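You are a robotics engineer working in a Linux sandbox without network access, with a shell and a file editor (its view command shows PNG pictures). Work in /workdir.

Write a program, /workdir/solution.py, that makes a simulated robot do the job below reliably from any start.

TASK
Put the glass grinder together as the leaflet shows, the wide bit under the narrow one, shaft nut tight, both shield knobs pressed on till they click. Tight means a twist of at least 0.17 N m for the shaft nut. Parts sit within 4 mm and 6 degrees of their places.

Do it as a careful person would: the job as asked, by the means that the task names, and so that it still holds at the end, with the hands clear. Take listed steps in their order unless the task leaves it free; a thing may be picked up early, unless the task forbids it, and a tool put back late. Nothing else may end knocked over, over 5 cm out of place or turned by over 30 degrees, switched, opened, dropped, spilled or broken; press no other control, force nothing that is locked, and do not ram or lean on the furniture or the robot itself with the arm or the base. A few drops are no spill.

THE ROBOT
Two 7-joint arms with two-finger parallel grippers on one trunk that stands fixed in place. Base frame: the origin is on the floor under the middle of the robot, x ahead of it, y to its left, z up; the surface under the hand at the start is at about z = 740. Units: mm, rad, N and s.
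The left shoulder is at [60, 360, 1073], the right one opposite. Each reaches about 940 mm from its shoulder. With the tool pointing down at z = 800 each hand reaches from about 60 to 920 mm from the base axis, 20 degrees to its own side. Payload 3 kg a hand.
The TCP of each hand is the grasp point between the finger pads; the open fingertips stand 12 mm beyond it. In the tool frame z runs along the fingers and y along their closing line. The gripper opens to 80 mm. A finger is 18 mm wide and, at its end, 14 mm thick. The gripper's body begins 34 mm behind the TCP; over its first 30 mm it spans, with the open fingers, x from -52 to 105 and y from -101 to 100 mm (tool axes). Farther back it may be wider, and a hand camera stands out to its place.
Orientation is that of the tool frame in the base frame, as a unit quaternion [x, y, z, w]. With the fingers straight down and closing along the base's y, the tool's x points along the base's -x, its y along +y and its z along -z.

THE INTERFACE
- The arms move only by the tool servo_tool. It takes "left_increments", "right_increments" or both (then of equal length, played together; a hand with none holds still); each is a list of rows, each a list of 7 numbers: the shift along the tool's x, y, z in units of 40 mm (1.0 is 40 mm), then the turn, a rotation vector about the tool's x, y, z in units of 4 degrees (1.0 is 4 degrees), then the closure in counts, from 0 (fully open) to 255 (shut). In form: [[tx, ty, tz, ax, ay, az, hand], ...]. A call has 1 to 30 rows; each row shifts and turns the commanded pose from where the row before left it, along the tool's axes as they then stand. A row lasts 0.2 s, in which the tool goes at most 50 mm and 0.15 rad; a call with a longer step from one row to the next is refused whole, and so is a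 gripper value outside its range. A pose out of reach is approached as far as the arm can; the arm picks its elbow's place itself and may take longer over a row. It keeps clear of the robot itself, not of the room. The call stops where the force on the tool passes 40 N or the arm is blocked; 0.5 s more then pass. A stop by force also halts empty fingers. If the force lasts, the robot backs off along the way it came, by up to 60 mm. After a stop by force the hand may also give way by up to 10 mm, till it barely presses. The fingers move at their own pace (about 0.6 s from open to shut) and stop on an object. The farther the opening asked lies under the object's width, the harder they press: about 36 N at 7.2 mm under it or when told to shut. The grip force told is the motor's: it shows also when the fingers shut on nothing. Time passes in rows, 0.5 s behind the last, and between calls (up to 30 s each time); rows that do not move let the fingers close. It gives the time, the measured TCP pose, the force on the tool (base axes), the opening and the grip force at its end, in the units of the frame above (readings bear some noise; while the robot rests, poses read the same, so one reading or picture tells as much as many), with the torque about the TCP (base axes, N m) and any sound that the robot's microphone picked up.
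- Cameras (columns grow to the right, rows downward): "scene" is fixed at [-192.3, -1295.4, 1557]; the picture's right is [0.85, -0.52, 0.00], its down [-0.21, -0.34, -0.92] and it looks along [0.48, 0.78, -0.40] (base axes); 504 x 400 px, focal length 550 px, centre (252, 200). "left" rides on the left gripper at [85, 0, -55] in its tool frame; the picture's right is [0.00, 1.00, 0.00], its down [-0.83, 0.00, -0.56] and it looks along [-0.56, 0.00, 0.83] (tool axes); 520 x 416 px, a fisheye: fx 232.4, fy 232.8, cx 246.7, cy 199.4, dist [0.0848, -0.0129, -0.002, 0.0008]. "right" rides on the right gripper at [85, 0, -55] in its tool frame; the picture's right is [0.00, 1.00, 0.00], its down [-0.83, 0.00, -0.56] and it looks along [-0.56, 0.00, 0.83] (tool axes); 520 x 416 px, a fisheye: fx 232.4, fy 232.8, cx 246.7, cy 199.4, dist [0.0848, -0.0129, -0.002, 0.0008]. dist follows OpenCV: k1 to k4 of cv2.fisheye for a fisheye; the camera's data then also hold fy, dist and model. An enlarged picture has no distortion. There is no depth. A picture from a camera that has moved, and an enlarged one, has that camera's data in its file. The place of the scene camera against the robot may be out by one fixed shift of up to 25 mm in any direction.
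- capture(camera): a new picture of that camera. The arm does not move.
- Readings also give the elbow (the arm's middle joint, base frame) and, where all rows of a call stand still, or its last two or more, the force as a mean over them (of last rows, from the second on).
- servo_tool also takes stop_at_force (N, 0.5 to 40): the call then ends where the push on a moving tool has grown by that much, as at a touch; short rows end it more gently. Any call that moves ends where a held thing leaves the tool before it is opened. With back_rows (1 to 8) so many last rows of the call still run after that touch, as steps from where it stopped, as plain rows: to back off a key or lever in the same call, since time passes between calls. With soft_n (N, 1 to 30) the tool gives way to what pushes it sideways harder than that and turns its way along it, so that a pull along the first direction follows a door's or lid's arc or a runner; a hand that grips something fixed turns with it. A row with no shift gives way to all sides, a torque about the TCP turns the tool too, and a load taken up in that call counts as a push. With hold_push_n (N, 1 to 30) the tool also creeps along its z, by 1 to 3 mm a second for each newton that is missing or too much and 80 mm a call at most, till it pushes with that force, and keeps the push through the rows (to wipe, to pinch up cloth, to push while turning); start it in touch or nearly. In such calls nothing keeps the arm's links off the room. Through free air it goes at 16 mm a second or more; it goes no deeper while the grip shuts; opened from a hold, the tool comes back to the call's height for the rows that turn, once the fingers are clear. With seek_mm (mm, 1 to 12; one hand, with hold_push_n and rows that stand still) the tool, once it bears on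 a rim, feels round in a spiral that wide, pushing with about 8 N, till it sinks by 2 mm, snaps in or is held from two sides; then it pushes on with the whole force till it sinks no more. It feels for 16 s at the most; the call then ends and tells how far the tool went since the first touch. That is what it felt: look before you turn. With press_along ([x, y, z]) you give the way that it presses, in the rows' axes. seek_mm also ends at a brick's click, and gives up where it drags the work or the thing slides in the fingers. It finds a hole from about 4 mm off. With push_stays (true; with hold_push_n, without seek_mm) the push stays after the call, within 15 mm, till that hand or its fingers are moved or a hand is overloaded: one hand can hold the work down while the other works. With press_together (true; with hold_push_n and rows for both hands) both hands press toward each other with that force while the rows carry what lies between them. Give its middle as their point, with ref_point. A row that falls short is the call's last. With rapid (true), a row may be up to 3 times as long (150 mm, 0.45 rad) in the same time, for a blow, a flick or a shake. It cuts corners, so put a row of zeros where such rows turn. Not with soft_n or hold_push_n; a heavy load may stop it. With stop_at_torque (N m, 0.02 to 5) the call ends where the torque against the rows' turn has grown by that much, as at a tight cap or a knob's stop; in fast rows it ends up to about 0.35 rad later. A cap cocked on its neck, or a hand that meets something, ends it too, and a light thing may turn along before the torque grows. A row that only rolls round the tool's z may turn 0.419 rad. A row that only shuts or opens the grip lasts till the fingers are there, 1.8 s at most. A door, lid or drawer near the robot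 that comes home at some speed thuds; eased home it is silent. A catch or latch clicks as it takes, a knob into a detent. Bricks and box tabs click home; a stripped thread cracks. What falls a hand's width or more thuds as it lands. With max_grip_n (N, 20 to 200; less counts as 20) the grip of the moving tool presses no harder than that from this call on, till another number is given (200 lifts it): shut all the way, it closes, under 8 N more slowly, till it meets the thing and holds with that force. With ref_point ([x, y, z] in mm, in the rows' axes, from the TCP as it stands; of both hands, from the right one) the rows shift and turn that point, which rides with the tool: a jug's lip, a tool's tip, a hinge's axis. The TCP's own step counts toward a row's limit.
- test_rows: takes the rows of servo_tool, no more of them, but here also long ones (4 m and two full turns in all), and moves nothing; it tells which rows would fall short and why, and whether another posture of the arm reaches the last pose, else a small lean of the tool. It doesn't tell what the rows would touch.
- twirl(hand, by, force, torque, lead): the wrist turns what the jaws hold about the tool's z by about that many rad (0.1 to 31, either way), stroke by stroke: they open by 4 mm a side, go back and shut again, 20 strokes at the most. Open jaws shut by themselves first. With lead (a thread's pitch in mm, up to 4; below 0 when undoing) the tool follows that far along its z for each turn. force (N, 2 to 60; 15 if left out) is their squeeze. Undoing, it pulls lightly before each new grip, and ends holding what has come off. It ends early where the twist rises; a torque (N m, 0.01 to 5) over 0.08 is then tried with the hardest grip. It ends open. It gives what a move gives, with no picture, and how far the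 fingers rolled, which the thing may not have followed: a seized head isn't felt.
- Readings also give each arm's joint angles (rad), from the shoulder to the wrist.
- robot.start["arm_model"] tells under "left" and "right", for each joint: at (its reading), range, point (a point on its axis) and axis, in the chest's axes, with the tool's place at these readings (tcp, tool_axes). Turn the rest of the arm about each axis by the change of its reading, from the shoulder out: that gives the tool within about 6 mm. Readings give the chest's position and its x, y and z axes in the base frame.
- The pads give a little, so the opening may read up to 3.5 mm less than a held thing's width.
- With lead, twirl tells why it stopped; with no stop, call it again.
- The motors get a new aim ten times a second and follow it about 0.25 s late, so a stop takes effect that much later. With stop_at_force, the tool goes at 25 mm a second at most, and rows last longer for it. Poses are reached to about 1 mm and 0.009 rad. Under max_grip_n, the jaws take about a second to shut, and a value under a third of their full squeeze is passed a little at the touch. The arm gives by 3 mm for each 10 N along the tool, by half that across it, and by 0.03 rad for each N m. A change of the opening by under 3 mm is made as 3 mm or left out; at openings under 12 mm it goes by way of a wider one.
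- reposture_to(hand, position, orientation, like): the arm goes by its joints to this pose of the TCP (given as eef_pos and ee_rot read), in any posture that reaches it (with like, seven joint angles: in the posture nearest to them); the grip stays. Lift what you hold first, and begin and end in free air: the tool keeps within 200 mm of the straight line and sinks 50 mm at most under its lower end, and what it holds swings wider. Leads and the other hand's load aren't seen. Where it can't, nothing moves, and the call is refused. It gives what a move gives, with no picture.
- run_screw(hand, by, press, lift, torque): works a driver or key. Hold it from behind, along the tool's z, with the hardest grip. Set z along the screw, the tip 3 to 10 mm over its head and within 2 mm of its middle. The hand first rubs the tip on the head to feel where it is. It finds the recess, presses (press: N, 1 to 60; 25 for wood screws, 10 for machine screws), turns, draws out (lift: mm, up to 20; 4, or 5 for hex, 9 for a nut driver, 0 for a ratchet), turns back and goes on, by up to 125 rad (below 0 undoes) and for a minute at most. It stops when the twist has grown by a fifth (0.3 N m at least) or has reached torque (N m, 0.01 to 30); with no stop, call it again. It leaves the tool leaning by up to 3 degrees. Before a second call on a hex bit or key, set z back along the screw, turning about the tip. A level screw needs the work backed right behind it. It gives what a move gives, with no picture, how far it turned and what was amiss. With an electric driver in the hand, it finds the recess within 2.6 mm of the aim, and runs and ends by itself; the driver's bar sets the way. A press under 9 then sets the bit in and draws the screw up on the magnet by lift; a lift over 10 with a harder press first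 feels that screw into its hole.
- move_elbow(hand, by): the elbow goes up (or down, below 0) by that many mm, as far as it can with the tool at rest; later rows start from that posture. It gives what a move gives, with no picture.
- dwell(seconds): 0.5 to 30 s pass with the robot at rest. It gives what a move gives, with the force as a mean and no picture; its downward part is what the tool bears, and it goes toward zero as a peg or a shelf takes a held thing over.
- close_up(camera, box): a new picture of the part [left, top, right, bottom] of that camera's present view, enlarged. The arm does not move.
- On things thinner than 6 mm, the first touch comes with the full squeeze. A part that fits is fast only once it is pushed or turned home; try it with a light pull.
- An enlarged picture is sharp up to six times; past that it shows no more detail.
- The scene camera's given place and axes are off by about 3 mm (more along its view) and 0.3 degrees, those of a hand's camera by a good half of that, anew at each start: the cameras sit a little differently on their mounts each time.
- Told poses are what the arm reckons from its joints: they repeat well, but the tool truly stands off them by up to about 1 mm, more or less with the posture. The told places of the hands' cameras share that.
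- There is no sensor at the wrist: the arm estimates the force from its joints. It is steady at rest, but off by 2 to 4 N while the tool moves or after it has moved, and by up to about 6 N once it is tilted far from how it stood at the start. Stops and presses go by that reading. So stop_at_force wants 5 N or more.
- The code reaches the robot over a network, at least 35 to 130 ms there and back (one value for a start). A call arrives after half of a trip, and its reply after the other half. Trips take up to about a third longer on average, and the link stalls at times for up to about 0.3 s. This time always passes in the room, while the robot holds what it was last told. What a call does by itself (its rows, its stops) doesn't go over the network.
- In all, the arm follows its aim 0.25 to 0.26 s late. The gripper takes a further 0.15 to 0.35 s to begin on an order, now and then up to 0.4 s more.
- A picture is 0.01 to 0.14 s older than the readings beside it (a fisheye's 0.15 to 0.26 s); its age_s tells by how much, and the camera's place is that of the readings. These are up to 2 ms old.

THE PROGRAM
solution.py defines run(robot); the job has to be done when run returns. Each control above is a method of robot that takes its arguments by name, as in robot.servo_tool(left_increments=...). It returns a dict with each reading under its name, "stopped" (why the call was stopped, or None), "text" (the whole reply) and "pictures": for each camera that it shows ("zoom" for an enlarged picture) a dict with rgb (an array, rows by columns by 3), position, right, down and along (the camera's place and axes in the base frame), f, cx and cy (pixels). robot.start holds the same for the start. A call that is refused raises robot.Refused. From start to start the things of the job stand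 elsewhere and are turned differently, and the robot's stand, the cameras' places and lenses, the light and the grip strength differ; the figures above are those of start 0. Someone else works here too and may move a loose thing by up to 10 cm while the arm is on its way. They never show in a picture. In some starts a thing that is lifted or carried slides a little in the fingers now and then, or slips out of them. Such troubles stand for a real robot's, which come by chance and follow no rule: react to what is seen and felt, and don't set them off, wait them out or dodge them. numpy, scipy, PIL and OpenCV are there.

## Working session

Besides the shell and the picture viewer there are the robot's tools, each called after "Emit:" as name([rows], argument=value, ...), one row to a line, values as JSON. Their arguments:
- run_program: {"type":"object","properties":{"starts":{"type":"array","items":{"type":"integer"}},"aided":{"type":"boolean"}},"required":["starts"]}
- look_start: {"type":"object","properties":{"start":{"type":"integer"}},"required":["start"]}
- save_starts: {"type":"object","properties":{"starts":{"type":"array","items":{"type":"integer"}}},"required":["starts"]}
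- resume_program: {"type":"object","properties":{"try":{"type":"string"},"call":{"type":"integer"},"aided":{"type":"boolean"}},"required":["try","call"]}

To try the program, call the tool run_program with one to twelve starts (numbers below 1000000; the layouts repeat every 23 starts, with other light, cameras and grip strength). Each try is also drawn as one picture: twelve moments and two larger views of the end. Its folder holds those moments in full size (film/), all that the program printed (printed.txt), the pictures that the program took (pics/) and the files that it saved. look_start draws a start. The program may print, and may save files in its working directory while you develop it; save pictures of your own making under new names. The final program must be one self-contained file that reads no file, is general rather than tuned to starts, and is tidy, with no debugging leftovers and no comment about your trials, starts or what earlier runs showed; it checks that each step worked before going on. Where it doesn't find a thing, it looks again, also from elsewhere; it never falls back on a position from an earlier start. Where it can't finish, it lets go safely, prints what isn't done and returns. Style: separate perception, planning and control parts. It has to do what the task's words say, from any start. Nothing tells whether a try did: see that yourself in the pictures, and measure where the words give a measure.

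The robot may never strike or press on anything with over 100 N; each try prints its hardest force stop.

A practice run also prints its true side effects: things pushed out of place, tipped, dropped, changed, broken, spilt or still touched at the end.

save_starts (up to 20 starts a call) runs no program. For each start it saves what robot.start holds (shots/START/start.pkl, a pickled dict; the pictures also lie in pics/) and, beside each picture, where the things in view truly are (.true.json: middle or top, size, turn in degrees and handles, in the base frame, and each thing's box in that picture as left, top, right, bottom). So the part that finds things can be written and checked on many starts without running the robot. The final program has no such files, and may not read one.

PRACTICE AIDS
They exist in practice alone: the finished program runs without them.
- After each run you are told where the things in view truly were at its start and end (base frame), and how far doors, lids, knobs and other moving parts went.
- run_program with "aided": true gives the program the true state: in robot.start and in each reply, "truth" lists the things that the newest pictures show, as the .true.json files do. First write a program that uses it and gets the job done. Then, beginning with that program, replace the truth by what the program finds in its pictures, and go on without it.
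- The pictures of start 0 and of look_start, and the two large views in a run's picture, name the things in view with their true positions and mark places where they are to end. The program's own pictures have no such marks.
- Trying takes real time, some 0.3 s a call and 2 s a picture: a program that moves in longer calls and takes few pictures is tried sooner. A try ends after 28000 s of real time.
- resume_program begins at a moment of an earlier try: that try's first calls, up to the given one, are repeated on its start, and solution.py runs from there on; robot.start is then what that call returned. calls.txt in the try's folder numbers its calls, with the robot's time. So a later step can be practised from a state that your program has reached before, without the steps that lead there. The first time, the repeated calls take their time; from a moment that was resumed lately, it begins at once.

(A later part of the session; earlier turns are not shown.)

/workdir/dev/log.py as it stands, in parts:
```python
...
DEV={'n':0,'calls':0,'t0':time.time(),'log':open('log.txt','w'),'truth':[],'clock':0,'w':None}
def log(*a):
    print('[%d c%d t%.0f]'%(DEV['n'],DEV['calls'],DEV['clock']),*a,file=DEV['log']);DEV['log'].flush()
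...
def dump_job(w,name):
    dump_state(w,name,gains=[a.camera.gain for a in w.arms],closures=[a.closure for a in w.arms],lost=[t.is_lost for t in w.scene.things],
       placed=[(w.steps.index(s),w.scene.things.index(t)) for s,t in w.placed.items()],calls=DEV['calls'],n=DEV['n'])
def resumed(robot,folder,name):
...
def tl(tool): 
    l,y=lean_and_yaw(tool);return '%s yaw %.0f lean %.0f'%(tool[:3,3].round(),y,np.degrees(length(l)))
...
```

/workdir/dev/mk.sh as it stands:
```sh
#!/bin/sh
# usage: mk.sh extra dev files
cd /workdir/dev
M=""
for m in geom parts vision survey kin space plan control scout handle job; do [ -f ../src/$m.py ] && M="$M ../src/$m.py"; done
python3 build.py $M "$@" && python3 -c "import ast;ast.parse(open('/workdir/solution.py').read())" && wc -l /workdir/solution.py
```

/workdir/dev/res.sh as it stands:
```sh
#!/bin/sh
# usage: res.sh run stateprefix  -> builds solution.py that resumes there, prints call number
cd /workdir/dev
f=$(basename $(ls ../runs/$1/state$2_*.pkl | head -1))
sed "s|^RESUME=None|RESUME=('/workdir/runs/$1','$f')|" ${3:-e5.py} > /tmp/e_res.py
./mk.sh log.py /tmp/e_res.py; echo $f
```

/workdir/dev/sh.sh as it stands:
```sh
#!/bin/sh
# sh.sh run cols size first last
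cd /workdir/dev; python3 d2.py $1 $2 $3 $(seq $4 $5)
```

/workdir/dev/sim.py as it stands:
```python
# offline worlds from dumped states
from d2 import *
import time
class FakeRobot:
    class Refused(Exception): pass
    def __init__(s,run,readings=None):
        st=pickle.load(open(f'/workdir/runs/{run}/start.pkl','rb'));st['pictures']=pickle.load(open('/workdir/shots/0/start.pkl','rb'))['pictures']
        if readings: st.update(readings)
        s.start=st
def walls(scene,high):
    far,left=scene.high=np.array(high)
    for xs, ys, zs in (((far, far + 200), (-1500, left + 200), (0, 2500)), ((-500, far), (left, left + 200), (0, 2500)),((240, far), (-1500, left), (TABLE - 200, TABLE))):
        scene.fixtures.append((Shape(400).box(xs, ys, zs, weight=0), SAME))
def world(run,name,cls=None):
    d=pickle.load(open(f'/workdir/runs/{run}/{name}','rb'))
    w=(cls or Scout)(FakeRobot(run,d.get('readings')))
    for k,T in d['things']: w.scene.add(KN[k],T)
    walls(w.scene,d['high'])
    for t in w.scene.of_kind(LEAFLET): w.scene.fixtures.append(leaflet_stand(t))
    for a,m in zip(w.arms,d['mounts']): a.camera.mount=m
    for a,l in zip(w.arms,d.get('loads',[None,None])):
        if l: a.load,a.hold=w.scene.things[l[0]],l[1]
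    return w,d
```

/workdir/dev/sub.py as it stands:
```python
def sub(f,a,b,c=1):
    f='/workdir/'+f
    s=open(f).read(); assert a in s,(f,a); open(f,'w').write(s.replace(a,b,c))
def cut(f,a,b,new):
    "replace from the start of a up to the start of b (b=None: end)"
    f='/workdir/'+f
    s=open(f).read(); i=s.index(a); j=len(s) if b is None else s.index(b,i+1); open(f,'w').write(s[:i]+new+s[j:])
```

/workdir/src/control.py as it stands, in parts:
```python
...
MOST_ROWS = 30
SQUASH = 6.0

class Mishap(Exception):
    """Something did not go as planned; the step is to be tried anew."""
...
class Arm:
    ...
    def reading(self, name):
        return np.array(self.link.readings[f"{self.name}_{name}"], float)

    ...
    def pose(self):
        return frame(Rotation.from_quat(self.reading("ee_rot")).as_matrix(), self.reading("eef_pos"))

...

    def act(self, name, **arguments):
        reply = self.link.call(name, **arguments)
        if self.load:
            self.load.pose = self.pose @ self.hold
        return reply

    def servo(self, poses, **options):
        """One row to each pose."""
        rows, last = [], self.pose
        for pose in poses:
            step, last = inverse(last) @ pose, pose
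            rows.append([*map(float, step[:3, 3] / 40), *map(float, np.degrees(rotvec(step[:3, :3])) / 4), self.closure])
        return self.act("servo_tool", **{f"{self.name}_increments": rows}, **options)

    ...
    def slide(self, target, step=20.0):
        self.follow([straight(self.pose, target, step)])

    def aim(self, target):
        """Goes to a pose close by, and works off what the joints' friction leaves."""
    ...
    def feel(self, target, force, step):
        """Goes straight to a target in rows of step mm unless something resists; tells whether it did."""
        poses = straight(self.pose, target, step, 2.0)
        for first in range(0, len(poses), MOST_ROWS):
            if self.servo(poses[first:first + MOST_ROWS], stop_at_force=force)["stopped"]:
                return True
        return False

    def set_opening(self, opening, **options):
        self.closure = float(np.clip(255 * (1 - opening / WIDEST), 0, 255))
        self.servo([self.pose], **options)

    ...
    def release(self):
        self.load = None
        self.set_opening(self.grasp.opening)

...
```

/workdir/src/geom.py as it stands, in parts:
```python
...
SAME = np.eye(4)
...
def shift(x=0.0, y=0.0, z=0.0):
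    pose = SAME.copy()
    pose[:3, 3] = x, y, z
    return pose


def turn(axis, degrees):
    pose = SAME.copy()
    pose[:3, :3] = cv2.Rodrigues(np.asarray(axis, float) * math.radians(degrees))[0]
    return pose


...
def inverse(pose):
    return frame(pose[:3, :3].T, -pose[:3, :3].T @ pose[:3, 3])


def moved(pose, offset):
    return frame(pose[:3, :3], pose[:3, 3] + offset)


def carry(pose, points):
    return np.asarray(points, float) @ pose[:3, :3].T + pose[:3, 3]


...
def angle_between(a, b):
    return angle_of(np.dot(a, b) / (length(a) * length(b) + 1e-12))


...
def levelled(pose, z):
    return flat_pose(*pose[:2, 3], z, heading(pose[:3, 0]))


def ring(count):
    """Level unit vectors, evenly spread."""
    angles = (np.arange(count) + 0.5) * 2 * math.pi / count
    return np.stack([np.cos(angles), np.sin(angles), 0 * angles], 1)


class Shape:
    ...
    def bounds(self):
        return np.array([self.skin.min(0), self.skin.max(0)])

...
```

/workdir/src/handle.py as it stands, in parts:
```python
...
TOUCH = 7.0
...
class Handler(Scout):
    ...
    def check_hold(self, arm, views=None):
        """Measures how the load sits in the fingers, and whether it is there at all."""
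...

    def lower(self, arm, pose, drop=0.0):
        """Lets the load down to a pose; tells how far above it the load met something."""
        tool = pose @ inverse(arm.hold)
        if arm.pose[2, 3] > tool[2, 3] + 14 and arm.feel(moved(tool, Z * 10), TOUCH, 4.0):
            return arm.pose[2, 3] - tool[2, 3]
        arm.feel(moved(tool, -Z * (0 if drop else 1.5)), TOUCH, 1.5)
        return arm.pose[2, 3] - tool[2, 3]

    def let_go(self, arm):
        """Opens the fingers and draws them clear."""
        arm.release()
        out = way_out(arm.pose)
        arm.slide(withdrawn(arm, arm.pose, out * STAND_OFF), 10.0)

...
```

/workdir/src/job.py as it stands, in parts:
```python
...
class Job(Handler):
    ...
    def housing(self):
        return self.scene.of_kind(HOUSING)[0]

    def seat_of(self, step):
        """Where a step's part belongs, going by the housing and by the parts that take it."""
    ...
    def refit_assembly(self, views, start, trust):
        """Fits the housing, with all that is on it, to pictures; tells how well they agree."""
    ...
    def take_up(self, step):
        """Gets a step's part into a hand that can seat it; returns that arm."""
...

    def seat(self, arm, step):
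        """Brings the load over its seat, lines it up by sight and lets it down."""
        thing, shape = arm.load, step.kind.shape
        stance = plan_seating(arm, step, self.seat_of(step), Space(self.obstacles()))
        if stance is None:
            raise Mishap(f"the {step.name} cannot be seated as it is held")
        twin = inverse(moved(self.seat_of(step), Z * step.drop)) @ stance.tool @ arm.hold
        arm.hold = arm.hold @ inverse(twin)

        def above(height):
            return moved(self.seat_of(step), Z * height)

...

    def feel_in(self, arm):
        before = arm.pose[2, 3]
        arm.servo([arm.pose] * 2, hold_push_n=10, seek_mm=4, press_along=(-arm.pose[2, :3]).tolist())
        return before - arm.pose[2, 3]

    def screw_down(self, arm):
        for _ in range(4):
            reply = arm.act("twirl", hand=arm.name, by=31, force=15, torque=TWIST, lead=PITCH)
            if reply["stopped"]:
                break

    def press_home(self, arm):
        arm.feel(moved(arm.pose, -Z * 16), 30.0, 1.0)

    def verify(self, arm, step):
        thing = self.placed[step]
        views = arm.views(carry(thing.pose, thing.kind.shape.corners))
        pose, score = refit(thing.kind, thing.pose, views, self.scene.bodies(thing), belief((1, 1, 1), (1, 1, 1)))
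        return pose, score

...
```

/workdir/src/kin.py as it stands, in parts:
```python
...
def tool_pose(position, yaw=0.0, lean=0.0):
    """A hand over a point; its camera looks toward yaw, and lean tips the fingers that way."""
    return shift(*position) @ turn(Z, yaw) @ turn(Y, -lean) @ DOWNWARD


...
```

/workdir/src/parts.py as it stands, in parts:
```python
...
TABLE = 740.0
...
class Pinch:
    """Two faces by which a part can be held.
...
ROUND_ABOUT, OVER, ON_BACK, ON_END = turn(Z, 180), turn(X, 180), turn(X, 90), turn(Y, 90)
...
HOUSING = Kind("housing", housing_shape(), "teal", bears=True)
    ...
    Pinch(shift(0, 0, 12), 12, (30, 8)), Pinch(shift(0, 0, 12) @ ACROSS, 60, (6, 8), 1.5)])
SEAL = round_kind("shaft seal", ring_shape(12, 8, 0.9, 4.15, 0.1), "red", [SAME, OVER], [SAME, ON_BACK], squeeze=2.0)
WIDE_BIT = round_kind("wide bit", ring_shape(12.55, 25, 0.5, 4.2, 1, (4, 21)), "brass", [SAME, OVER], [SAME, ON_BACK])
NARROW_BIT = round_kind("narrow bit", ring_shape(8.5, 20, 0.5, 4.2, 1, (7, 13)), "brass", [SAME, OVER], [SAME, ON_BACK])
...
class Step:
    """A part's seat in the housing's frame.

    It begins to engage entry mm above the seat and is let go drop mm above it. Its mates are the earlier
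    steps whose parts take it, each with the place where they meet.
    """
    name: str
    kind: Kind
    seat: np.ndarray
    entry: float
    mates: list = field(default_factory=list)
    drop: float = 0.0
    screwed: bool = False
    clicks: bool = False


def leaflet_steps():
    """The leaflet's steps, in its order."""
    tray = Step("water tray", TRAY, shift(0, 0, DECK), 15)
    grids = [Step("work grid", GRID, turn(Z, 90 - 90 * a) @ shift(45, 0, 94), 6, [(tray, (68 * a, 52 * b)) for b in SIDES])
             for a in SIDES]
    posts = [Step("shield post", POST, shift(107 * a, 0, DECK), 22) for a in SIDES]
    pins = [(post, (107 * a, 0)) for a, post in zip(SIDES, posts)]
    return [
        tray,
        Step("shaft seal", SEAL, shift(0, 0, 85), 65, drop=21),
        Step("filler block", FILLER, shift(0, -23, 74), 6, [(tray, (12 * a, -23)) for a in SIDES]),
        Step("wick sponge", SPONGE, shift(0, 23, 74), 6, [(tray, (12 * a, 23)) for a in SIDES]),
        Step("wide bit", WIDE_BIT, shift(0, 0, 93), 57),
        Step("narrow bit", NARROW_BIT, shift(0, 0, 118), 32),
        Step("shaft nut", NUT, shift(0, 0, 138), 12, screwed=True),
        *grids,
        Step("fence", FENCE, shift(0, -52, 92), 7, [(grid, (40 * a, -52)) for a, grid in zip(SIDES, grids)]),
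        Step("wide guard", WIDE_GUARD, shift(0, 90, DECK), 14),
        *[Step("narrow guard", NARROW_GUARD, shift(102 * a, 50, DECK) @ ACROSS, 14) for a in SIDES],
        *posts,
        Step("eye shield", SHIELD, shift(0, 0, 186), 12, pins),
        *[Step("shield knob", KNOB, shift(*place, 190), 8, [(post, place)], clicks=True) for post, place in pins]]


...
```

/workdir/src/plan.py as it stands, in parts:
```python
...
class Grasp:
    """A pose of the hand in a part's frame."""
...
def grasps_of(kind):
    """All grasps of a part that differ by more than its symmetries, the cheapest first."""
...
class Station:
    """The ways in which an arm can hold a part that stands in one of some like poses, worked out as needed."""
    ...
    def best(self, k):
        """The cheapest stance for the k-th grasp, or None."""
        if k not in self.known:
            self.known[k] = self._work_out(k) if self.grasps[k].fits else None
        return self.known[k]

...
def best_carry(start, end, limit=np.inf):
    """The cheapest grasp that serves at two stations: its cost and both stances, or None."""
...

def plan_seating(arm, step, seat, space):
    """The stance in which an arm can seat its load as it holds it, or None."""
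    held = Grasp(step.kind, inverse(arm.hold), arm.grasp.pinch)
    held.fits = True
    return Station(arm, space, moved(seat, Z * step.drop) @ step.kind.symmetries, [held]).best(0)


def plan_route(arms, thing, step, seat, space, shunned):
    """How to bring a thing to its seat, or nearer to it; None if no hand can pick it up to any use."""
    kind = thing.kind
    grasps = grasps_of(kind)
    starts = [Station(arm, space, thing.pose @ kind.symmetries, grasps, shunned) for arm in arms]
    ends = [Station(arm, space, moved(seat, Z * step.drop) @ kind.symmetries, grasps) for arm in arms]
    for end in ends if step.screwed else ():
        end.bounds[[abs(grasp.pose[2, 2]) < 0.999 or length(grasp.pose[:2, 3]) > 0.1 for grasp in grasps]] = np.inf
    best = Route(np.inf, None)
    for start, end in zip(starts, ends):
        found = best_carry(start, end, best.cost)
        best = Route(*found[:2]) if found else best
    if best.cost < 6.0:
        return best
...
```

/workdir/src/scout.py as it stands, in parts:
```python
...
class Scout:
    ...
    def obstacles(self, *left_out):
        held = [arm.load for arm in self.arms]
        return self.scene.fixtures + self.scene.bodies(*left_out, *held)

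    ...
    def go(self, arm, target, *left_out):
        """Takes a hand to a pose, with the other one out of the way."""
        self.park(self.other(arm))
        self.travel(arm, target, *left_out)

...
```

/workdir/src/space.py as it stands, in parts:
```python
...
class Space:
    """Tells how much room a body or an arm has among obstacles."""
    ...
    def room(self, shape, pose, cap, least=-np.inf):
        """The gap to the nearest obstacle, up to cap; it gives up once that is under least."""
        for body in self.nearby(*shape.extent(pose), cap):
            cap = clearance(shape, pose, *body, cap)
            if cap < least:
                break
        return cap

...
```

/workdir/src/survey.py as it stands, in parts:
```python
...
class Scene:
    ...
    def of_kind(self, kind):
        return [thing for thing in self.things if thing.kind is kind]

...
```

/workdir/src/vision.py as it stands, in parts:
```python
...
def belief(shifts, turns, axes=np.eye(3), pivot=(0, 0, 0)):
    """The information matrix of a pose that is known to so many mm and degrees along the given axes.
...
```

View /workdir/start0/pics/000_right.png

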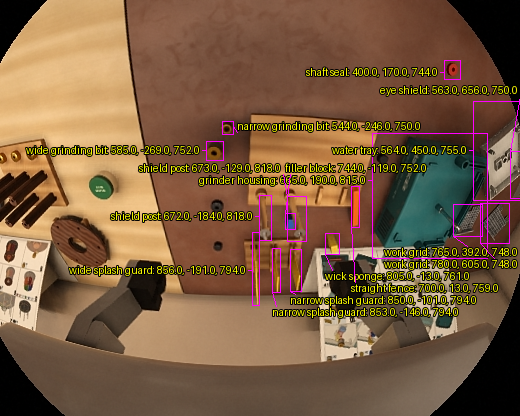

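```bash
cd /workdir/dev
python3 - <<'E'
from sub import *
sub('src/parts.py','Step("shaft seal", SEAL, shift(0, 0, 85), 65, drop=21)','Step("shaft seal", SEAL, shift(0, 0, 85), 65)')
sub('src/parts.py',', [SAME, ON_BACK], squeeze=2.0)',', [SAME, ON_BACK])')
cut('src/job.py','    def seat(self','    def feel_in','''    def above(self, step, height):
        return moved(self.seat_of(step), Z * height)

    def line_up(self, arm, step):
        """Brings the load right over its seat, going by sight."""
        thing, shape, space = arm.load, step.kind.shape, Space(self.obstacles())
        stance = plan_seating(arm, step, self.seat_of(step), space)
        if stance is None:
            raise Mishap(f"the {step.name} cannot be seated as it is held")
        arm.hold = inverse(stance.tool) @ self.seat_of(step)
        height = next(height for height in itertools.count(step.entry + 30, 10)
                      if space.room(shape, self.above(step, height), 10) >= 10)
        self.go(arm, arm.bearing(self.above(step, height)))
        views = arm.views(carry(self.housing.pose, HOUSING.shape.corners))
        self.refit_assembly(views, levelled(self.housing.pose, TABLE), belief((2, 2, 1), (0.3, 0.3, 0.5)))
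        self.check_hold(arm)
        arm.slide(arm.bearing(self.above(step, height)))
        if arm.feel(arm.bearing(self.above(step, step.entry + 5)), TOUCH, 5.0):
            raise Mishap(f"the {step.name} met something on its way down")
        views = arm.views(np.vstack([carry(pose, shape.corners) for pose in (self.above(step, step.entry - 10), thing.pose)]))
        self.refit_assembly(views, self.housing.pose, belief((0.7, 0.7, 0.25), (0.1, 0.1, 0.2)))
        self.check_hold(arm, views)
        arm.aim(arm.bearing(self.above(step, step.entry + 2.5)))

    def insert(self, arm, step):
        if step.screwed:
            self.lower(arm, self.above(step, step.entry - 4))
            self.screw_down(arm)
        else:
            left = self.lower(arm, self.seat_of(step))
            if step.clicks:
                self.press_home(arm)
            elif left > 2.5:
                left -= self.feel_in(arm)

    def seat(self, arm, step):
        thing = arm.load
        self.line_up(arm, step)
        self.insert(arm, step)
        self.let_go(arm)
        self.placed[step] = thing
        thing.pose = self.seat_of(step)
        self.verify(arm, step)

''')
sub('src/control.py','    def act(self','''    def bearing(self, pose):
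        """The hand's pose that gives its load a pose."""
        return pose @ inverse(self.hold)

    def act(self''')
sub('src/plan.py','moved(seat, Z * step.drop) @ step.kind.symmetries','seat @ step.kind.symmetries')
sub('src/plan.py','moved(seat, Z * step.drop) @ kind.symmetries','seat @ kind.symmetries')
sub('src/plan.py','def plan_seating(arm, step, seat, space)','def plan_seating(arm, step, seat, space)')
sub('src/parts.py','''    It begins to engage entry mm above the seat and is let go drop mm above it. Its mates are the earlier
    steps whose parts take it, each with the place where they meet.''','''    It begins to engage entry mm above the seat. Its mates are the earlier steps whose parts take it, each with the
    place where they meet.''')
sub('src/parts.py','    drop: float = 0.0\n','')
sub('src/handle.py','def lower(self, arm, pose, drop=0.0)','def lower(self, arm, pose)')
sub('src/handle.py','-Z * (0 if drop else 1.5)','-Z * 1.5')
E
cat > e6.py <<'E'
RESUME=None
def seal(arm,tag):
    arm.views(arm.pose[:3,3]-Z*5+ring(4)*30);log(tag,arm.pose[:3,3],arm.opening,arm.reading('ft_force'),[(t['centre'],t['tilt']) for t in DEV['truth'] if 'seal' in t['name']])
def run(robot):
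    try:
        w=resumed(robot,*RESUME);step=w.steps[1]
        arm=w.take_up(step);w.line_up(arm,step);seal(arm,'lined')
        for k in range(4):
            arm.servo([arm.pose]*2,hold_push_n=25,seek_mm=3,press_along=(-arm.pose[2,:3]).tolist());seal(arm,'seek')
            left=arm.pose[2,3]-arm.bearing(w.seat_of(step))[2,3];log('left',left)
            if left<2: break
        arm.release();seal(arm,'open')
    except Exception: log(traceback.format_exc())
E
./res.sh 016_start0 01 e6.py
```

```text
2346 /workdir/solution.py
state01_253.pkl
```

Emit:
resume_program(try="016_start0", call=253, aided=true)

```text
start 0: the program ran to its end; ended at 449 s after 19 calls; force stops 0; side effects: none; picture: runs/025_start0/film.png
truly, at the start (base frame, mm): grinder housing middle [665.0, 190.0, 815.0], turned -1.0 degrees; water tray middle [564.0, 450.0, 755.0], turned 41.0 degrees; work grid middle [765.0, 392.0, 748.0], turned 8.0 degrees; work grid middle [780.0, 605.0, 748.0], turned -29.0 degrees; shaft seal middle [400.0, 170.0, 744.0], turned -33.0 degrees; wide grinding bit middle [585.0, -269.0, 752.0], turned 155.0 degrees; narrow grinding bit middle [544.0, -246.0, 750.0], turned 91.0 degrees; wick sponge middle [805.0, -13.0, 761.0], turned -162.0 degrees; filler block middle [744.0, -119.0, 752.0], turned 79.0 degrees; straight fence middle [700.0, 13.0, 759.0], turned -161.0 degrees; wide splash guard middle [856.0, -191.0, 794.0], turned 3.0 degrees; narrow splash guard middle [850.0, -101.0, 794.0], turned 3.0 degrees; shield post middle [673.0, -129.0, 818.0], turned -91.0 degrees; narrow splash guard middle [853.0, -146.0, 794.0], turned 3.0 degrees; shield post middle [672.0, -184.0, 818.0], turned -91.0 degrees; eye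 shield middle [563.0, 656.0, 750.0], turned -177.0 degrees
truly, at the end (base frame, mm): grinder housing middle [665.0, 190.0, 815.0], turned -1.0 degrees; water tray middle [665.0, 185.0, 825.0], turned -1.0 degrees; work grid middle [765.0, 392.0, 748.0], turned 8.0 degrees; work grid middle [780.0, 605.0, 748.0], turned -29.0 degrees; shaft seal middle [400.0, 170.0, 744.0], turned -42.0 degrees; wide grinding bit middle [585.0, -269.0, 752.0], turned 155.0 degrees; narrow grinding bit middle [544.0, -246.0, 750.0], turned 91.0 degrees; wick sponge middle [805.0, -13.0, 761.0], turned -162.0 degrees; filler block middle [744.0, -119.0, 752.0], turned 79.0 degrees; straight fence middle [700.0, 13.0, 759.0], turned -161.0 degrees; wide splash guard middle [856.0, -191.0, 794.0], turned 3.0 degrees; narrow splash guard middle [850.0, -101.0, 794.0], turned 3.0 degrees; shield post middle [673.0, -129.0, 818.0], turned -91.0 degrees; narrow splash guard middle [853.0, -146.0, 794.0], turned 3.0 degrees; shield post middle [672.0, -184.0, 818.0], turned -91.0 degrees; eye shield middle [563.0, 656.0, 750.0], turned -177.0 degrees
```

```bash
cd /workdir/dev; cat ../runs/025_start0/log.txt | cut -c1-400; ls ../runs/025_start0; ./sh.sh 025_start0 3 400 $(ls ../runs/025_start0/v*.pkl | sed 's/.*v0*\([0-9]*\).pkl/\1/' | sed -n '1p;$p')
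```

```text
[64 c253 t0] route shaft seal [400. 170. 744.] ('3.8', 'right', '[400. 170. 753.] yaw 70 lean 0', 'rest') 0.8s
[65 c261 t436]    refit shaft seal [399.8 170.2 744.1] yaw -4.7 tilt 0.2 err [-0.2  0.2  0.1] tr(yaw -33.0 tilt 0) d [-0.5  0.1  0.4  0.1 -0.1 -0. ] s 0.87 [64]
[65 c271 t448]    grip 18.0 35.9
[65 c272 t449] MISHAP the shaft seal is not in the fingers
[65 c272 t449] Traceback (most recent call last):
  File "solution.py", line 2340, in run
    arm=w.take_up(step);w.line_up(arm,step);seal(arm,'lined')
  File "solution.py", line 2141, in take_up
    self.fetch(thing, route.pick)
    ~~~~~~~~~~^^^^^^^^^^^^^^^^^^^
  File "solution.py", line 2017, in fetch
    arm.grip(thing, grasp, inverse(own))
    ~~~~~~~~^^^^^^^^^^^^^^^^^^^^^^^^^^^^
  File "solution.py", line 1840, in grip
    self.check_grip()
    ~~~~~~~~~~~~~~~^^
  File "solution.py", line 2319, in g
    def g(*a,**k): fn(*a);return f(*a,**k)
                                 ~^^^^^^^^
  File "solution.py", line 1846, in check_grip
    raise Mishap(f"the {thing.kind.name} is not in the fingers")
<run_path>.Mishap: the shaft seal is not in the fingers

calls.txt
film
film.png
log.txt
pics
printed.txt
solution.py
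start.pkl
v064.pkl
```

```bash
cd /workdir/dev; sed -i 's/^SQUASH = 6.0/SQUASH = 8.0/' ../src/control.py; cat > t17.py <<'E'
from sim import *
from job import *
np.set_printoptions(precision=1,suppress=True,linewidth=200)
w,d=world('016_start0','state01_253.pkl',Job)
for s,t in d['placed']: w.placed[w.steps[s]]=w.scene.things[t]
step=w.steps[1];th=w.scene.of_kind(step.kind)[0];kind=step.kind
grasps=grasps_of(kind)
space=Space(w.obstacles(th));seat=w.seat_of(step)
for arm in w.arms:
    end=Station(arm,space,seat@kind.symmetries,grasps);start=Station(arm,space,th.pose@kind.symmetries,grasps)
    t=time.time();r=best_carry(start,end);print(arm.name,time.time()-t,r and (r[0],r[1].cost,r[2].cost,r[1].tool,r[2].tool))
print(plan_route(w.arms,th,step,seat,space,[]).cost)
E
python3 t17.py
```

```text
left 0.1449739933013916 None
right 0.015548467636108398 None
3.773262909410109
```

```bash
cd /workdir/dev; cat >> t17.py <<'E'
arm=w.arms[0]
end=Station(arm,space,seat@kind.symmetries,grasps);start=Station(arm,space,th.pose@kind.symmetries,grasps)
print(np.isfinite(start.bounds).sum(),np.isfinite(end.bounds).sum(),th.pose,seat)
for k in np.flatnonzero(np.isfinite(start.bounds+end.bounds))[::2]:
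    g=grasps[k];print(k,'%.2f'%g.cost,g.pose[:3,3],round(angle_between(g.pose[:3,2],-Z)),g.fits,bool(start.best(k)),bool(end.best(k)))
E
python3 t17.py | head -70
```

```text
left 0.14305758476257324 None
right 0.015075922012329102 None
3.773262909410109
12 804 [[  1.    0.1   0.  400.3]
 [ -0.1   1.    0.  170. ]
 [ -0.   -0.    1.  739.7]
 [  0.    0.    0.    1. ]] [[  1.    0.   -0.  665.6]
 [ -0.    1.    0.  184.8]
 [  0.   -0.    1.  825.9]
 [  0.    0.    0.    1. ]]
625 0.55 [ 0.   0.  -5.8] 180 True True False
671 0.68 [-1.   0.  -5.8] 180 True True False
687 0.80 [-2.   0.  -5.8] 180 True True False
776 1.21 [-1.   0.  -7.1] 180 True True False
800 1.34 [-2.   0.  -7.1] 180 True True False
836 1.60 [ 1.2  0.  -8.4] 165 True True False
```

```bash
cd /workdir/dev; python3 - <<'E'
from sub import *
sub('src/parts.py','Step("shaft seal", SEAL, shift(0, 0, 85), 65)','Step("shaft seal", SEAL, shift(0, 0, 85), 65, short=25)')
sub('src/parts.py','''    It begins to engage entry mm above the seat. Its mates are the earlier steps whose parts take it, each with the
    place where they meet.''','''    It begins to engage entry mm above the seat. Its mates are the earlier steps whose parts take it, each with the
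    place where they meet. A part that the hand has to let go short of its seat is pushed on from above.''')
sub('src/parts.py','    screwed: bool = False\n','    short: float = 0.0\n    screwed: bool = False\n')
sub('src/plan.py','return Station(arm, space, seat @ step.kind.symmetries','return Station(arm, space, moved(seat, Z * step.short) @ step.kind.symmetries')
sub('src/plan.py','ends = [Station(arm, space, seat @ kind.symmetries','ends = [Station(arm, space, moved(seat, Z * step.short) @ kind.symmetries')
sub('src/job.py','arm.hold = inverse(stance.tool) @ self.seat_of(step)','arm.hold = inverse(stance.tool) @ self.above(step, step.short)')
sub('src/plan.py','def plan_route(','''def plan_push(arms, step, seat, space):
    """The stance in which the fingertips bear on the middle of a seated part's top, astride a shaft; or None."""
    top = shift(0, 0, step.kind.shape.bounds[1, 2])
    pushes = [Grasp(step.kind, top @ turn(Z, yaw) @ tool_pose(0 * Z, 0, lean) @ shift(9 * np.sign(lean), 0, -12),
                    Pinch(SAME, 2, (0, 0)))
              for lean in (0, 15, -15, 42, -42) for yaw in range(0, 1 if step.kind.is_round else 180, 30)]
    for push in pushes:
        push.fits = True
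    poses = seat @ np.array([twin for twin in step.kind.symmetries if twin[2, 2] > 0])
    stations = [Station(arm, space, poses, pushes) for arm in arms]
    stances = [station.best(k) for station in stations for k in range(len(pushes))]
    return min(filter(None, stances), key=lambda stance: stance.cost, default=None)


def plan_route(''')
E
cat > t17.py <<'E'
from sim import *
from job import *
np.set_printoptions(precision=1,suppress=True,linewidth=200)
w,d=world('016_start0','state01_253.pkl',Job)
for s,t in d['placed']: w.placed[w.steps[s]]=w.scene.things[t]
step=w.steps[1];th=w.scene.of_kind(step.kind)[0];kind=step.kind
space=Space(w.obstacles(th));seat=w.seat_of(step)
for lean in (42,-42):
    T=tool_pose(0*Z,0,lean)@shift(9*np.sign(lean),0,-12);print(carry(T,[(9,0,12),(-9,0,12)]))
t=time.time();s=plan_push(w.arms,step,seat,space);print(time.time()-t,s.arm.name,s.cost,s.tool,seat)
E
python3 t17.py
```

```text
[[-13.4   0.  -12. ]
 [  0.    0.    0. ]]
[[  0.    0.    0. ]
 [ 13.4   0.  -12. ]]Traceback (most recent call last):
  File "/workdir/dev/t17.py", line 10, in <module>
    t=time.time();s=plan_push(w.arms,step,seat,space);print(time.time()-t,s.arm.name,s.cost,s.tool,seat)
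                                                                          ^^^^^
AttributeError: 'NoneType' object has no attribute 'arm'
```

```bash
cd /workdir/dev; sed -i 's/@ shift(9 \* np.sign(lean), 0, -12)/@ shift(-9 * np.sign(lean), 0, -12)/' ../src/plan.py; sed -i 's/shift(9\*np/shift(-9*np/' t17.py; python3 t17.py
cat > e6.py <<'E'
RESUME=None
def seal(arm,tag):
    arm.views(arm.pose[:3,3]-Z*5+ring(4)*30);log(tag,arm.pose[:3,3],arm.opening,arm.reading('ft_force'),[(t['centre'],t['tilt']) for t in DEV['truth'] if 'seal' in t['name']])
def run(robot):
    try:
        w=resumed(robot,*RESUME);step=w.steps[1]
        arm=w.take_up(step);th=arm.load;w.line_up(arm,step);seal(arm,'lined')
        dump_job(w,'state90_%d.pkl'%DEV['calls'])
        for k in range(4):
            arm.servo([arm.pose]*2,hold_push_n=22,seek_mm=3,press_along=(-arm.pose[2,:3]).tolist());seal(arm,'seek')
            left=arm.pose[2,3]-arm.bearing(w.seat_of(step))[2,3];log('left',left)
            if left<28: break
        w.let_go(arm);seal(arm,'open')
        th.pose=w.above(step,left)
        dump_job(w,'state91_%d.pkl'%DEV['calls'])
        s=plan_push(w.arms,step,w.seat_of(step),Space(w.obstacles(th)));arm=s.arm;log(tl(s.tool))
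        arm.set_opening(11)
        w.go(arm,moved(s.tool,Z*75));seal(arm,'over')
        arm.feel(moved(s.tool,Z*(left+3)),TOUCH,4);seal(arm,'near')
        arm.servo([arm.pose]*2,hold_push_n=25,soft_n=2,press_along=(-arm.pose[2,:3]).tolist());seal(arm,'pushed')
        log('left',arm.pose[2,3]-s.tool[2,3])
        arm.servo([arm.pose]*20,hold_push_n=25,soft_n=2,press_along=(-arm.pose[2,:3]).tolist());seal(arm,'pushed')
        log('left',arm.pose[2,3]-s.tool[2,3])
        arm.slide(moved(arm.pose,Z*70));seal(arm,'up')
    except Exception: log(traceback.format_exc())
E
./res.sh 016_start0 01 e6.py
```

```text
[[ 0.   0.   0. ]
 [13.4  0.  12. ]]
[[-13.4   0.   12. ]
 [  0.    0.    0. ]]
0.14086365699768066 left 2.7071592116107235 [[  0.    1.   -0.  665.5]
 [  0.7  -0.   -0.7 186.3]
 [ -0.7   0.   -0.7 848.8]
 [  0.    0.    0.    1. ]] [[  1.    0.   -0.  665.6]
 [ -0.    1.    0.  184.8]
 [  0.   -0.    1.  825.9]
 [  0.    0.    0.    1. ]]
2373 /workdir/solution.py
state01_253.pkl
```

Emit:
resume_program(try="016_start0", call=253, aided=true)

```text
start 0: the program ran to its end; ended at 533 s after 66 calls; force stops 0; side effects: none; picture: runs/026_start0/film.png
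truly, at the start (base frame, mm): grinder housing middle [665.0, 190.0, 815.0], turned -1.0 degrees; water tray middle [564.0, 450.0, 755.0], turned 41.0 degrees; work grid middle [765.0, 392.0, 748.0], turned 8.0 degrees; work grid middle [780.0, 605.0, 748.0], turned -29.0 degrees; shaft seal middle [400.0, 170.0, 744.0], turned -33.0 degrees; wide grinding bit middle [585.0, -269.0, 752.0], turned 155.0 degrees; narrow grinding bit middle [544.0, -246.0, 750.0], turned 91.0 degrees; wick sponge middle [805.0, -13.0, 761.0], turned -162.0 degrees; filler block middle [744.0, -119.0, 752.0], turned 79.0 degrees; straight fence middle [700.0, 13.0, 759.0], turned -161.0 degrees; wide splash guard middle [856.0, -191.0, 794.0], turned 3.0 degrees; narrow splash guard middle [850.0, -101.0, 794.0], turned 3.0 degrees; shield post middle [673.0, -129.0, 818.0], turned -91.0 degrees; narrow splash guard middle [853.0, -146.0, 794.0], turned 3.0 degrees; shield post middle [672.0, -184.0, 818.0], turned -91.0 degrees; eye shield middle [563.0, 656.0, 750.0], turned -177.0 degrees
truly, at the end (base frame, mm): grinder housing middle [664.0, 190.0, 815.0], turned -1.0 degrees; water tray middle [665.0, 185.0, 825.0], turned -1.0 degrees; work grid middle [765.0, 392.0, 748.0], turned 8.0 degrees; work grid middle [780.0, 605.0, 748.0], turned -29.0 degrees; shaft seal middle [701.0, 187.0, 818.0], turned -139.0 degrees; wide grinding bit middle [585.0, -269.0, 752.0], turned 155.0 degrees; narrow grinding bit middle [544.0, -246.0, 750.0], turned 91.0 degrees; wick sponge middle [805.0, -13.0, 761.0], turned -162.0 degrees; filler block middle [744.0, -119.0, 752.0], turned 79.0 degrees; straight fence middle [700.0, 13.0, 759.0], turned -161.0 degrees; wide splash guard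 middle [856.0, -191.0, 794.0], turned 3.0 degrees; narrow splash guard middle [850.0, -101.0, 794.0], turned 3.0 degrees; shield post middle [673.0, -129.0, 818.0], turned -91.0 degrees; narrow splash guard middle [853.0, -146.0, 794.0], turned 3.0 degrees; shield post middle [672.0, -184.0, 818.0], turned -91.0 degrees; eye shield middle [563.0, 656.0, 750.0], turned -177.0 degrees
```

```bash
cd /workdir/dev; cat > last.sh <<'E'
#!/bin/sh
# last.sh [size cols]: log of the newest run, montage of its pictures
cd /workdir/dev; R=$(ls ../runs | tail -1); echo $R; cut -c1-${W:-330} ../runs/$R/log.txt
[ -n "$1" ] && ./sh.sh $R ${2:-4} $1 $(ls ../runs/$R/v*.pkl | sed 's/.*v0*\([0-9][0-9]*\).pkl/\1/' | sed -n '1p;$p')
true
E
chmod +x last.sh; ./last.sh -300
```

```text
026_start0
[64 c253 t0] route shaft seal [400. 170. 744.] ('1.6', 'left', '[400. 170. 753.] yaw 175 lean 0', 'direct') 0.4s
[65 c258 t425]    refit shaft seal [400.5 169.6 744.8] yaw -4.6 tilt 0.4 err [ 0.5 -0.4  0.8] tr(yaw -33.0 tilt 0) d [ 0.2 -0.4  1.1  0.   0.2  0. ] s 0.88 [64]
[65 c268 t437]    grip 17.7 35.9
[65 c270 t440]    grip 17.7 36.3
[66 c272 t441]    held shaft seal d(tool) [-1.7  0.1 -0.2 -0.2  1.4 -0. ] err [-0.3  0.1  0.6] tr(yaw -27.0 tilt 1) s 0.55 [65] 0.0s
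[66 c272 t441] seating [667. 185. 864.] yaw -166 lean 1
[67 c275 t445]    assembly d [0.1 0.7 1.1 0.1 0.2 0. ] err [1.3 0.1 1.1] tr(yaw -1.0 tilt 0) s 0.65 [66] 0.0s
[67 c275 t445]    grip 17.7 36.1
[68 c276 t445]    held shaft seal d(tool) [-0.3  0.1  0.2  0.   0.3 -0. ] err [-0.5 -0.8  0.7] tr(yaw -8.0 tilt 0) s 0.61 [67] 0.0s
[69 c280 t449]    assembly d [-0.4  0.1 -0.1 -0.  -0.1  0.1] err [0.9 0.2 1.1] tr(yaw -1.0 tilt 0) s 0.02 [68] 0.0s
[69 c280 t449]    grip 17.7 35.7
[69 c280 t449]    held shaft seal d(tool) [-7.  -0.3  4.8  0.2 -4.2  0.1] err [-7.5 -2.6 -3.7] tr(yaw -8.0 tilt 1) s 0.66 [68] 0.0s
[70 c289 t458] lined [673.9 187.  912.2] 17.7 [-1.   0.   1.2] [([673.0, 187.0, 902.0], 4)]
[70 c290 t475]    servo_tool left {'hold_push_n': 22, 'seek_mm': 3, 'press_along': [-0.04241266539319325, 0.0007440818490033908, 0.9990999009891088]} [674.6, 183.3, 904.1] F [3.2, 3.1, 8.9] w 17.7 35.8 the left tool went since the first touch: [0.0, -4.3, -0.6]
[71 c292 t476] seek [674.1 183.1 904.1] 17.7 [2.4 4.6 9.5] [([673.0, 183.0, 894.0], 0)]
[71 c292 t476] left 59.02665903101649
[71 c293 t493]    servo_tool left {'hold_push_n': 22, 'seek_mm': 3, 'press_along': [-0.050574298815399314, 0.0021941865058529957, 0.9987178910207368]} [677.3, 182.1, 904.4] F [-1.9, 5.9, 9.3] w 17.7 36.0 the left tool went since the first touch: [3.2, -1.2, 0.0]
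[72 c295 t494] seek [677.3 182.  904.4] 17.7 [-1.7  5.6  8.8] [([676.0, 182.0, 894.0], 0)]
[72 c295 t494] left 59.32665903101645
[72 c296 t502]    servo_tool left {'hold_push_n': 22, 'seek_mm': 3, 'press_along': [-0.04614690635292611, -0.0013182544231036585, 0.998933794222285]} [680.1, 179.3, 857.4] F [-2.2, 0.8, 2.3] w 17.7 36.1 the left tool went since the first touch: [2.9, -2.3, -46.9]|stopped in row 2 (left hand): it sank and bears again, or is held 
[73 c298 t503] seek [680.3 179.2 857.4] 17.7 [-2.6  1.2  1.7] [([679.0, 179.0, 847.0], 2)]
[73 c298 t503] left 12.326659031016447
[74 c302 t508] open [680.1 181.  907.2] 32.6 [-0.8  0.2  0.2] [([701.0, 187.0, 818.0], 180)]
[74 c302 t508] [666. 186. 849.] yaw -91 lean 42
[75 c307 t517] over [666.  186.5 924.2] 10.5 [-1.1  2.8  0.4] [([701.0, 187.0, 818.0], 180)]
[76 c310 t521] near [665.7 186.3 863.3] 10.5 [-1.1  1.9  0. ] [([701.0, 187.0, 818.0], 180)]
[76 c311 t522]    servo_tool left {'hold_push_n': 25, 'soft_n': 2, 'press_along': [0.6647541040960494, 0.005227893159056862, 0.7470439412916596]} [665.3, 186.3, 851.8] F [-2.2, 3.5, 1.5] w 10.5 0.1 
[77 c313 t524] pushed [665.3 186.3 851.9] 10.5 [-2.1  3.6  1.4] [([701.0, 187.0, 818.0], 180)]
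[77 c313 t524] left 2.8937729878886103
[77 c314 t529]    servo_tool left {'hold_push_n': 25, 'soft_n': 2, 'press_along': [0.6647541040960494, 0.005227893159056862, 0.7470439412916596]} [665.7, 186.5, 841.2] F [-3.2, 2.7, 26.6] w 9.9 0.0 
[78 c316 t530] pushed [665.7 186.5 841.2] 9.9 [-3.2  2.7 26.6] [([701.0, 187.0, 818.0], 180)]
[78 c316 t530] left -7.8062270121113215
[79 c319 t533] up [663.5 184.7 899.5] 10.5 [-0.7  2.7  0.6] [([701.0, 187.0, 818.0], 180)]
```

View /tmp/m.png

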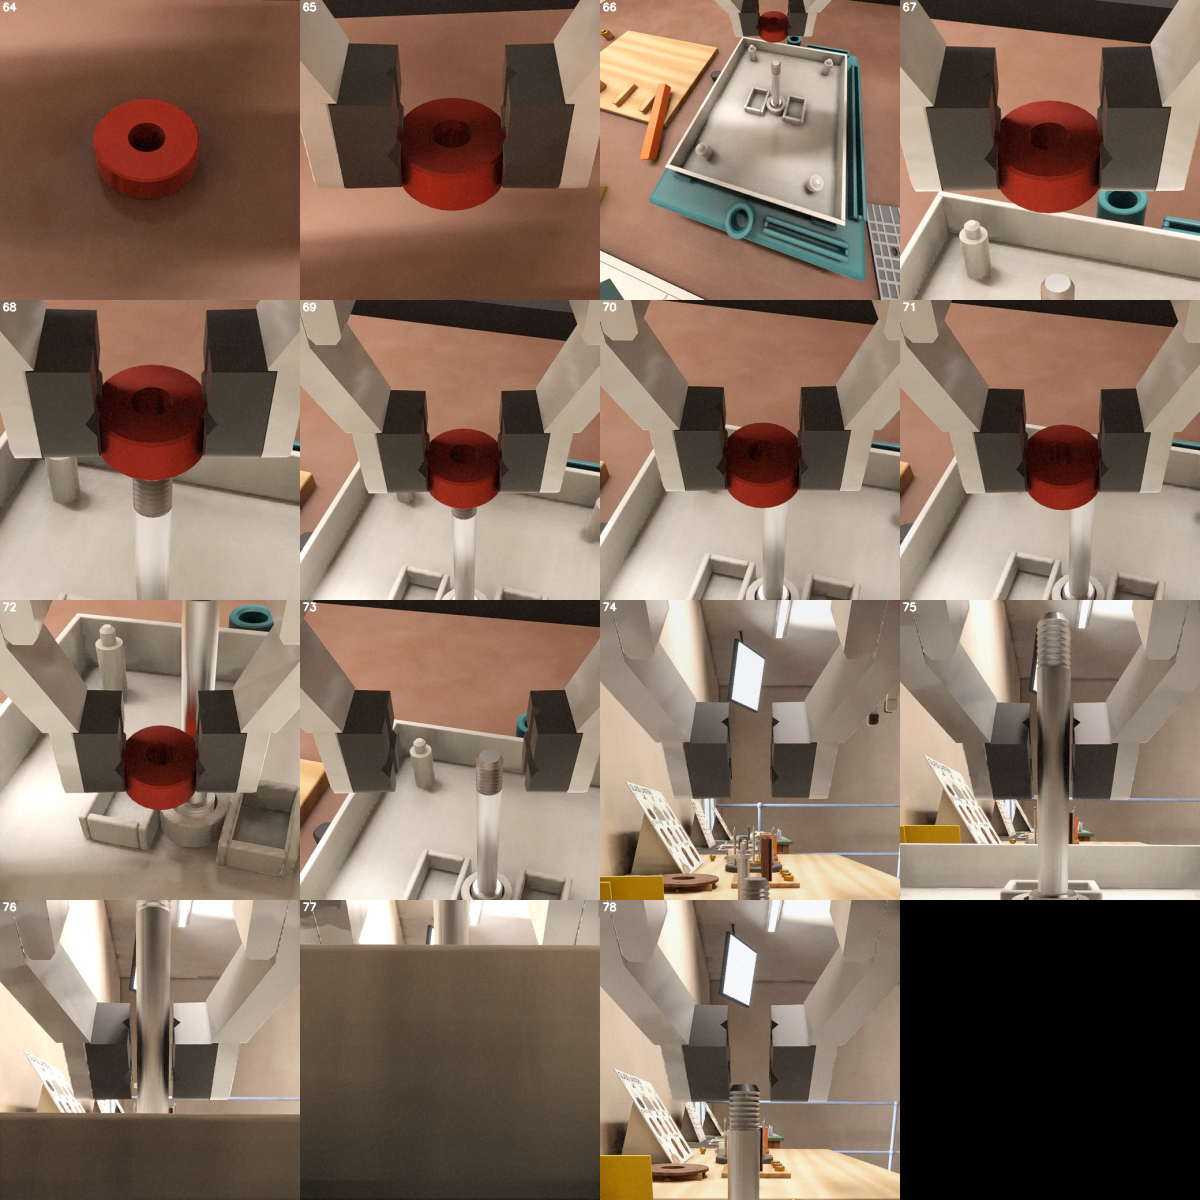

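```bash
cd /workdir/dev; python3 - <<'E'
from sub import *
sub('src/parts.py','"red", [SAME, OVER], [SAME, ON_BACK])','"red", [SAME, OVER], [SAME, ON_BACK], squeeze=2.0)')
sub('src/plan.py','for lean in (0, 15, -15, 42, -42)','for lean in (0, -15, -42)')
sub('dev/e6.py',"        for k in range(4):","        arm.set_opening(0);seal(arm,'firm')\n        for k in range(4):")
E
./res.sh 016_start0 01 e6.py
```

```text
2374 /workdir/solution.py
state01_253.pkl
```

Emit:
resume_program(try="016_start0", call=253, aided=true)

```text
start 0: the program ran to its end; ended at 519 s after 66 calls; force stops 0; side effects: none; picture: runs/027_start0/film.png
truly, at the start (base frame, mm): grinder housing middle [665.0, 190.0, 815.0], turned -1.0 degrees; water tray middle [564.0, 450.0, 755.0], turned 41.0 degrees; work grid middle [765.0, 392.0, 748.0], turned 8.0 degrees; work grid middle [780.0, 605.0, 748.0], turned -29.0 degrees; shaft seal middle [400.0, 170.0, 744.0], turned -33.0 degrees; wide grinding bit middle [585.0, -269.0, 752.0], turned 155.0 degrees; narrow grinding bit middle [544.0, -246.0, 750.0], turned 91.0 degrees; wick sponge middle [805.0, -13.0, 761.0], turned -162.0 degrees; filler block middle [744.0, -119.0, 752.0], turned 79.0 degrees; straight fence middle [700.0, 13.0, 759.0], turned -161.0 degrees; wide splash guard middle [856.0, -191.0, 794.0], turned 3.0 degrees; narrow splash guard middle [850.0, -101.0, 794.0], turned 3.0 degrees; shield post middle [673.0, -129.0, 818.0], turned -91.0 degrees; narrow splash guard middle [853.0, -146.0, 794.0], turned 3.0 degrees; shield post middle [672.0, -184.0, 818.0], turned -91.0 degrees; eye shield middle [563.0, 656.0, 750.0], turned -177.0 degrees
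truly, at the end (base frame, mm): grinder housing middle [665.0, 190.0, 815.0], turned -1.0 degrees; water tray middle [665.0, 185.0, 825.0], turned -1.0 degrees; work grid middle [765.0, 392.0, 748.0], turned 8.0 degrees; work grid middle [780.0, 605.0, 748.0], turned -29.0 degrees; shaft seal middle [665.0, 185.0, 844.0], turned -11.0 degrees; wide grinding bit middle [585.0, -269.0, 752.0], turned 155.0 degrees; narrow grinding bit middle [544.0, -246.0, 750.0], turned 91.0 degrees; wick sponge middle [805.0, -13.0, 761.0], turned -162.0 degrees; filler block middle [744.0, -119.0, 752.0], turned 79.0 degrees; straight fence middle [700.0, 13.0, 759.0], turned -161.0 degrees; wide splash guard middle [856.0, -191.0, 794.0], turned 3.0 degrees; narrow splash guard middle [850.0, -101.0, 794.0], turned 3.0 degrees; shield post middle [673.0, -129.0, 818.0], turned -91.0 degrees; narrow splash guard middle [853.0, -146.0, 794.0], turned 3.0 degrees; shield post middle [672.0, -184.0, 818.0], turned -91.0 degrees; eye shield middle [563.0, 656.0, 750.0], turned -177.0 degrees
```

```bash
cd /workdir/dev; ./last.sh -300
```

```text
027_start0
[64 c253 t0] route shaft seal [400. 170. 744.] ('1.6', 'left', '[400. 170. 753.] yaw 175 lean 0', 'direct') 0.4s
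[65 c258 t425]    refit shaft seal [400.5 169.6 744.8] yaw -4.6 tilt 0.4 err [ 0.5 -0.4  0.8] tr(yaw -33.0 tilt 0) d [ 0.2 -0.4  1.1  0.   0.2  0.1] s 0.88 [64]
[65 c268 t437]    grip 22.3 2.0
[65 c270 t440]    grip 22.3 2.4
[66 c272 t441]    held shaft seal d(tool) [ 0.2 -0.2  0.3 -0.1 -0.3  0. ] err [0.7 0.1 1. ] tr(yaw -32.0 tilt 0) s 0.82 [65] 0.0s
[66 c272 t441] seating [665. 185. 865.] yaw -166 lean 1
[67 c275 t445]    assembly d [0.1 0.7 1.4 0.  0.1 0.1] err [1.3 0.  1.4] tr(yaw -1.0 tilt 0) s 0.63 [66] 0.0s
[67 c275 t445]    grip 22.3 2.2
[68 c276 t445]    held shaft seal d(tool) [-0.  -0.   0.  -0.2 -0.   0. ] err [ 0.3 -0.3  0.9] tr(yaw -12.0 tilt 2) s 0.84 [67] 0.0s
[69 c280 t449]    assembly d [ 0.3  0.1 -0.1 -0.  -0.  -0. ] err [1.5 0.2 1.3] tr(yaw -1.0 tilt 0) s 0.02 [68] 0.0s
[69 c280 t449]    grip 22.3 1.8
[69 c280 t449]    held shaft seal d(tool) [-0.   0.  -0.  -0.1 -0.2  0. ] err [ 0.6 -0.8  1.1] tr(yaw -13.0 tilt 0) s 0.85 [68] 0.0s
[70 c289 t458] lined [666.7 184.6 907.7] 22.3 [-1.3  0.6  0.4] [([667.0, 185.0, 896.0], 1)]
[71 c292 t460] firm [666.6 184.6 907.7] 17.9 [-1.3  0.6  0.1] [([667.0, 185.0, 896.0], 1)]
[71 c293 t468]    servo_tool left {'hold_push_n': 22, 'seek_mm': 3, 'press_along': [-0.011158446944336863, 0.008696583313568372, 0.9998999242426516]} [664.7, 184.3, 893.0] F [-3.0, 1.0, 1.7] w 21.2 36.3 the left tool went since the first touch: [-2.0, -0.4, -12.1]|stopped in row 2 (left hand): it sank and bears again, or is held
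[72 c295 t469] seek [664.7 184.3 893. ] 21.2 [-2.4  1.1  1.1] [([665.0, 185.0, 882.0], 1)]
[72 c295 t469] left 52.63384281232959
[72 c296 t480]    servo_tool left {'hold_push_n': 22, 'seek_mm': 3, 'press_along': [-0.021567475430313576, 0.011458346887239177, 0.9997017306627886]} [664.4, 184.6, 856.1] F [-0.9, -1.8, 2.2] w 21.2 35.7 the left tool went since the first touch: [-0.4, 0.5, -36.9]|stopped in row 2 (left hand): it sank and bears again, or is held
[73 c298 t481] seek [664.4 184.6 856.1] 21.2 [-1.4 -0.7  2.2] [([665.0, 185.0, 845.0], 1)]
[73 c298 t481] left 15.733842812329613
[74 c302 t485] open [665.2 184.  906.2] 33.3 [-2.   0.4  1.4] [([665.0, 185.0, 845.0], 1)]
[74 c302 t485] [665. 185. 849.] yaw 179 lean 42
[75 c309 t504] over [664.8 184.5 924.4] 10.7 [-1.  -2.4 -0.6] [([665.0, 185.0, 845.0], 1)]
[76 c312 t509] near [664.9 185.3 868.2] 10.7 [-0.8 -0.8  0. ] [([665.0, 185.0, 845.0], 1)]
[76 c313 t510]    servo_tool right {'hold_push_n': 25, 'soft_n': 2, 'press_along': [-0.663687584224059, -0.0006398029406942665, 0.748009613039184]} [666.1, 186.1, 863.5] F [0.1, -1.0, 11.2] w 10.7 0.1 
[77 c315 t511] pushed [666.1 186.2 863.5] 10.7 [ 0.2 -0.9 10.9] [([665.0, 185.0, 845.0], 5)]
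[77 c315 t511] left 14.279737233309561
[77 c316 t516]    servo_tool right {'hold_push_n': 25, 'soft_n': 2, 'press_along': [-0.6683770250956955, 0.0031422089409036853, 0.7438160248658268]} [670.3, 184.7, 861.5] F [1.0, -0.3, 24.1] w 10.9 1.0 
[78 c318 t517] pushed [670.4 184.6 861.3] 10.9 [ 0.9 -0.4 23.9] [([665.0, 185.0, 844.0], 6)]
[78 c318 t517] left 12.079737233309515
[78 c319 t519] MISHAP the right arm did not get through: out of reach
[78 c319 t519] Traceback (most recent call last):
  File "solution.py", line 2373, in run
    arm.slide(moved(arm.pose,Z*70));seal(arm,'up')
    ~~~~~~~~~^^^^^^^^^^^^^^^^^^^^^^
  File "solution.py", line 1827, in slide
    self.follow([straight(self.pose, target, step)])
    ~~~~~~~~~~~^^^^^^^^^^^^^^^^^^^^^^^^^^^^^^^^^^^^^
  File "solution.py", line 1824, in follow
    raise Mishap(f"the {self.name} arm did not get through: {stopped or 'out of reach'}")
<run_path>.Mishap: the right arm did not get through: out of reach
```

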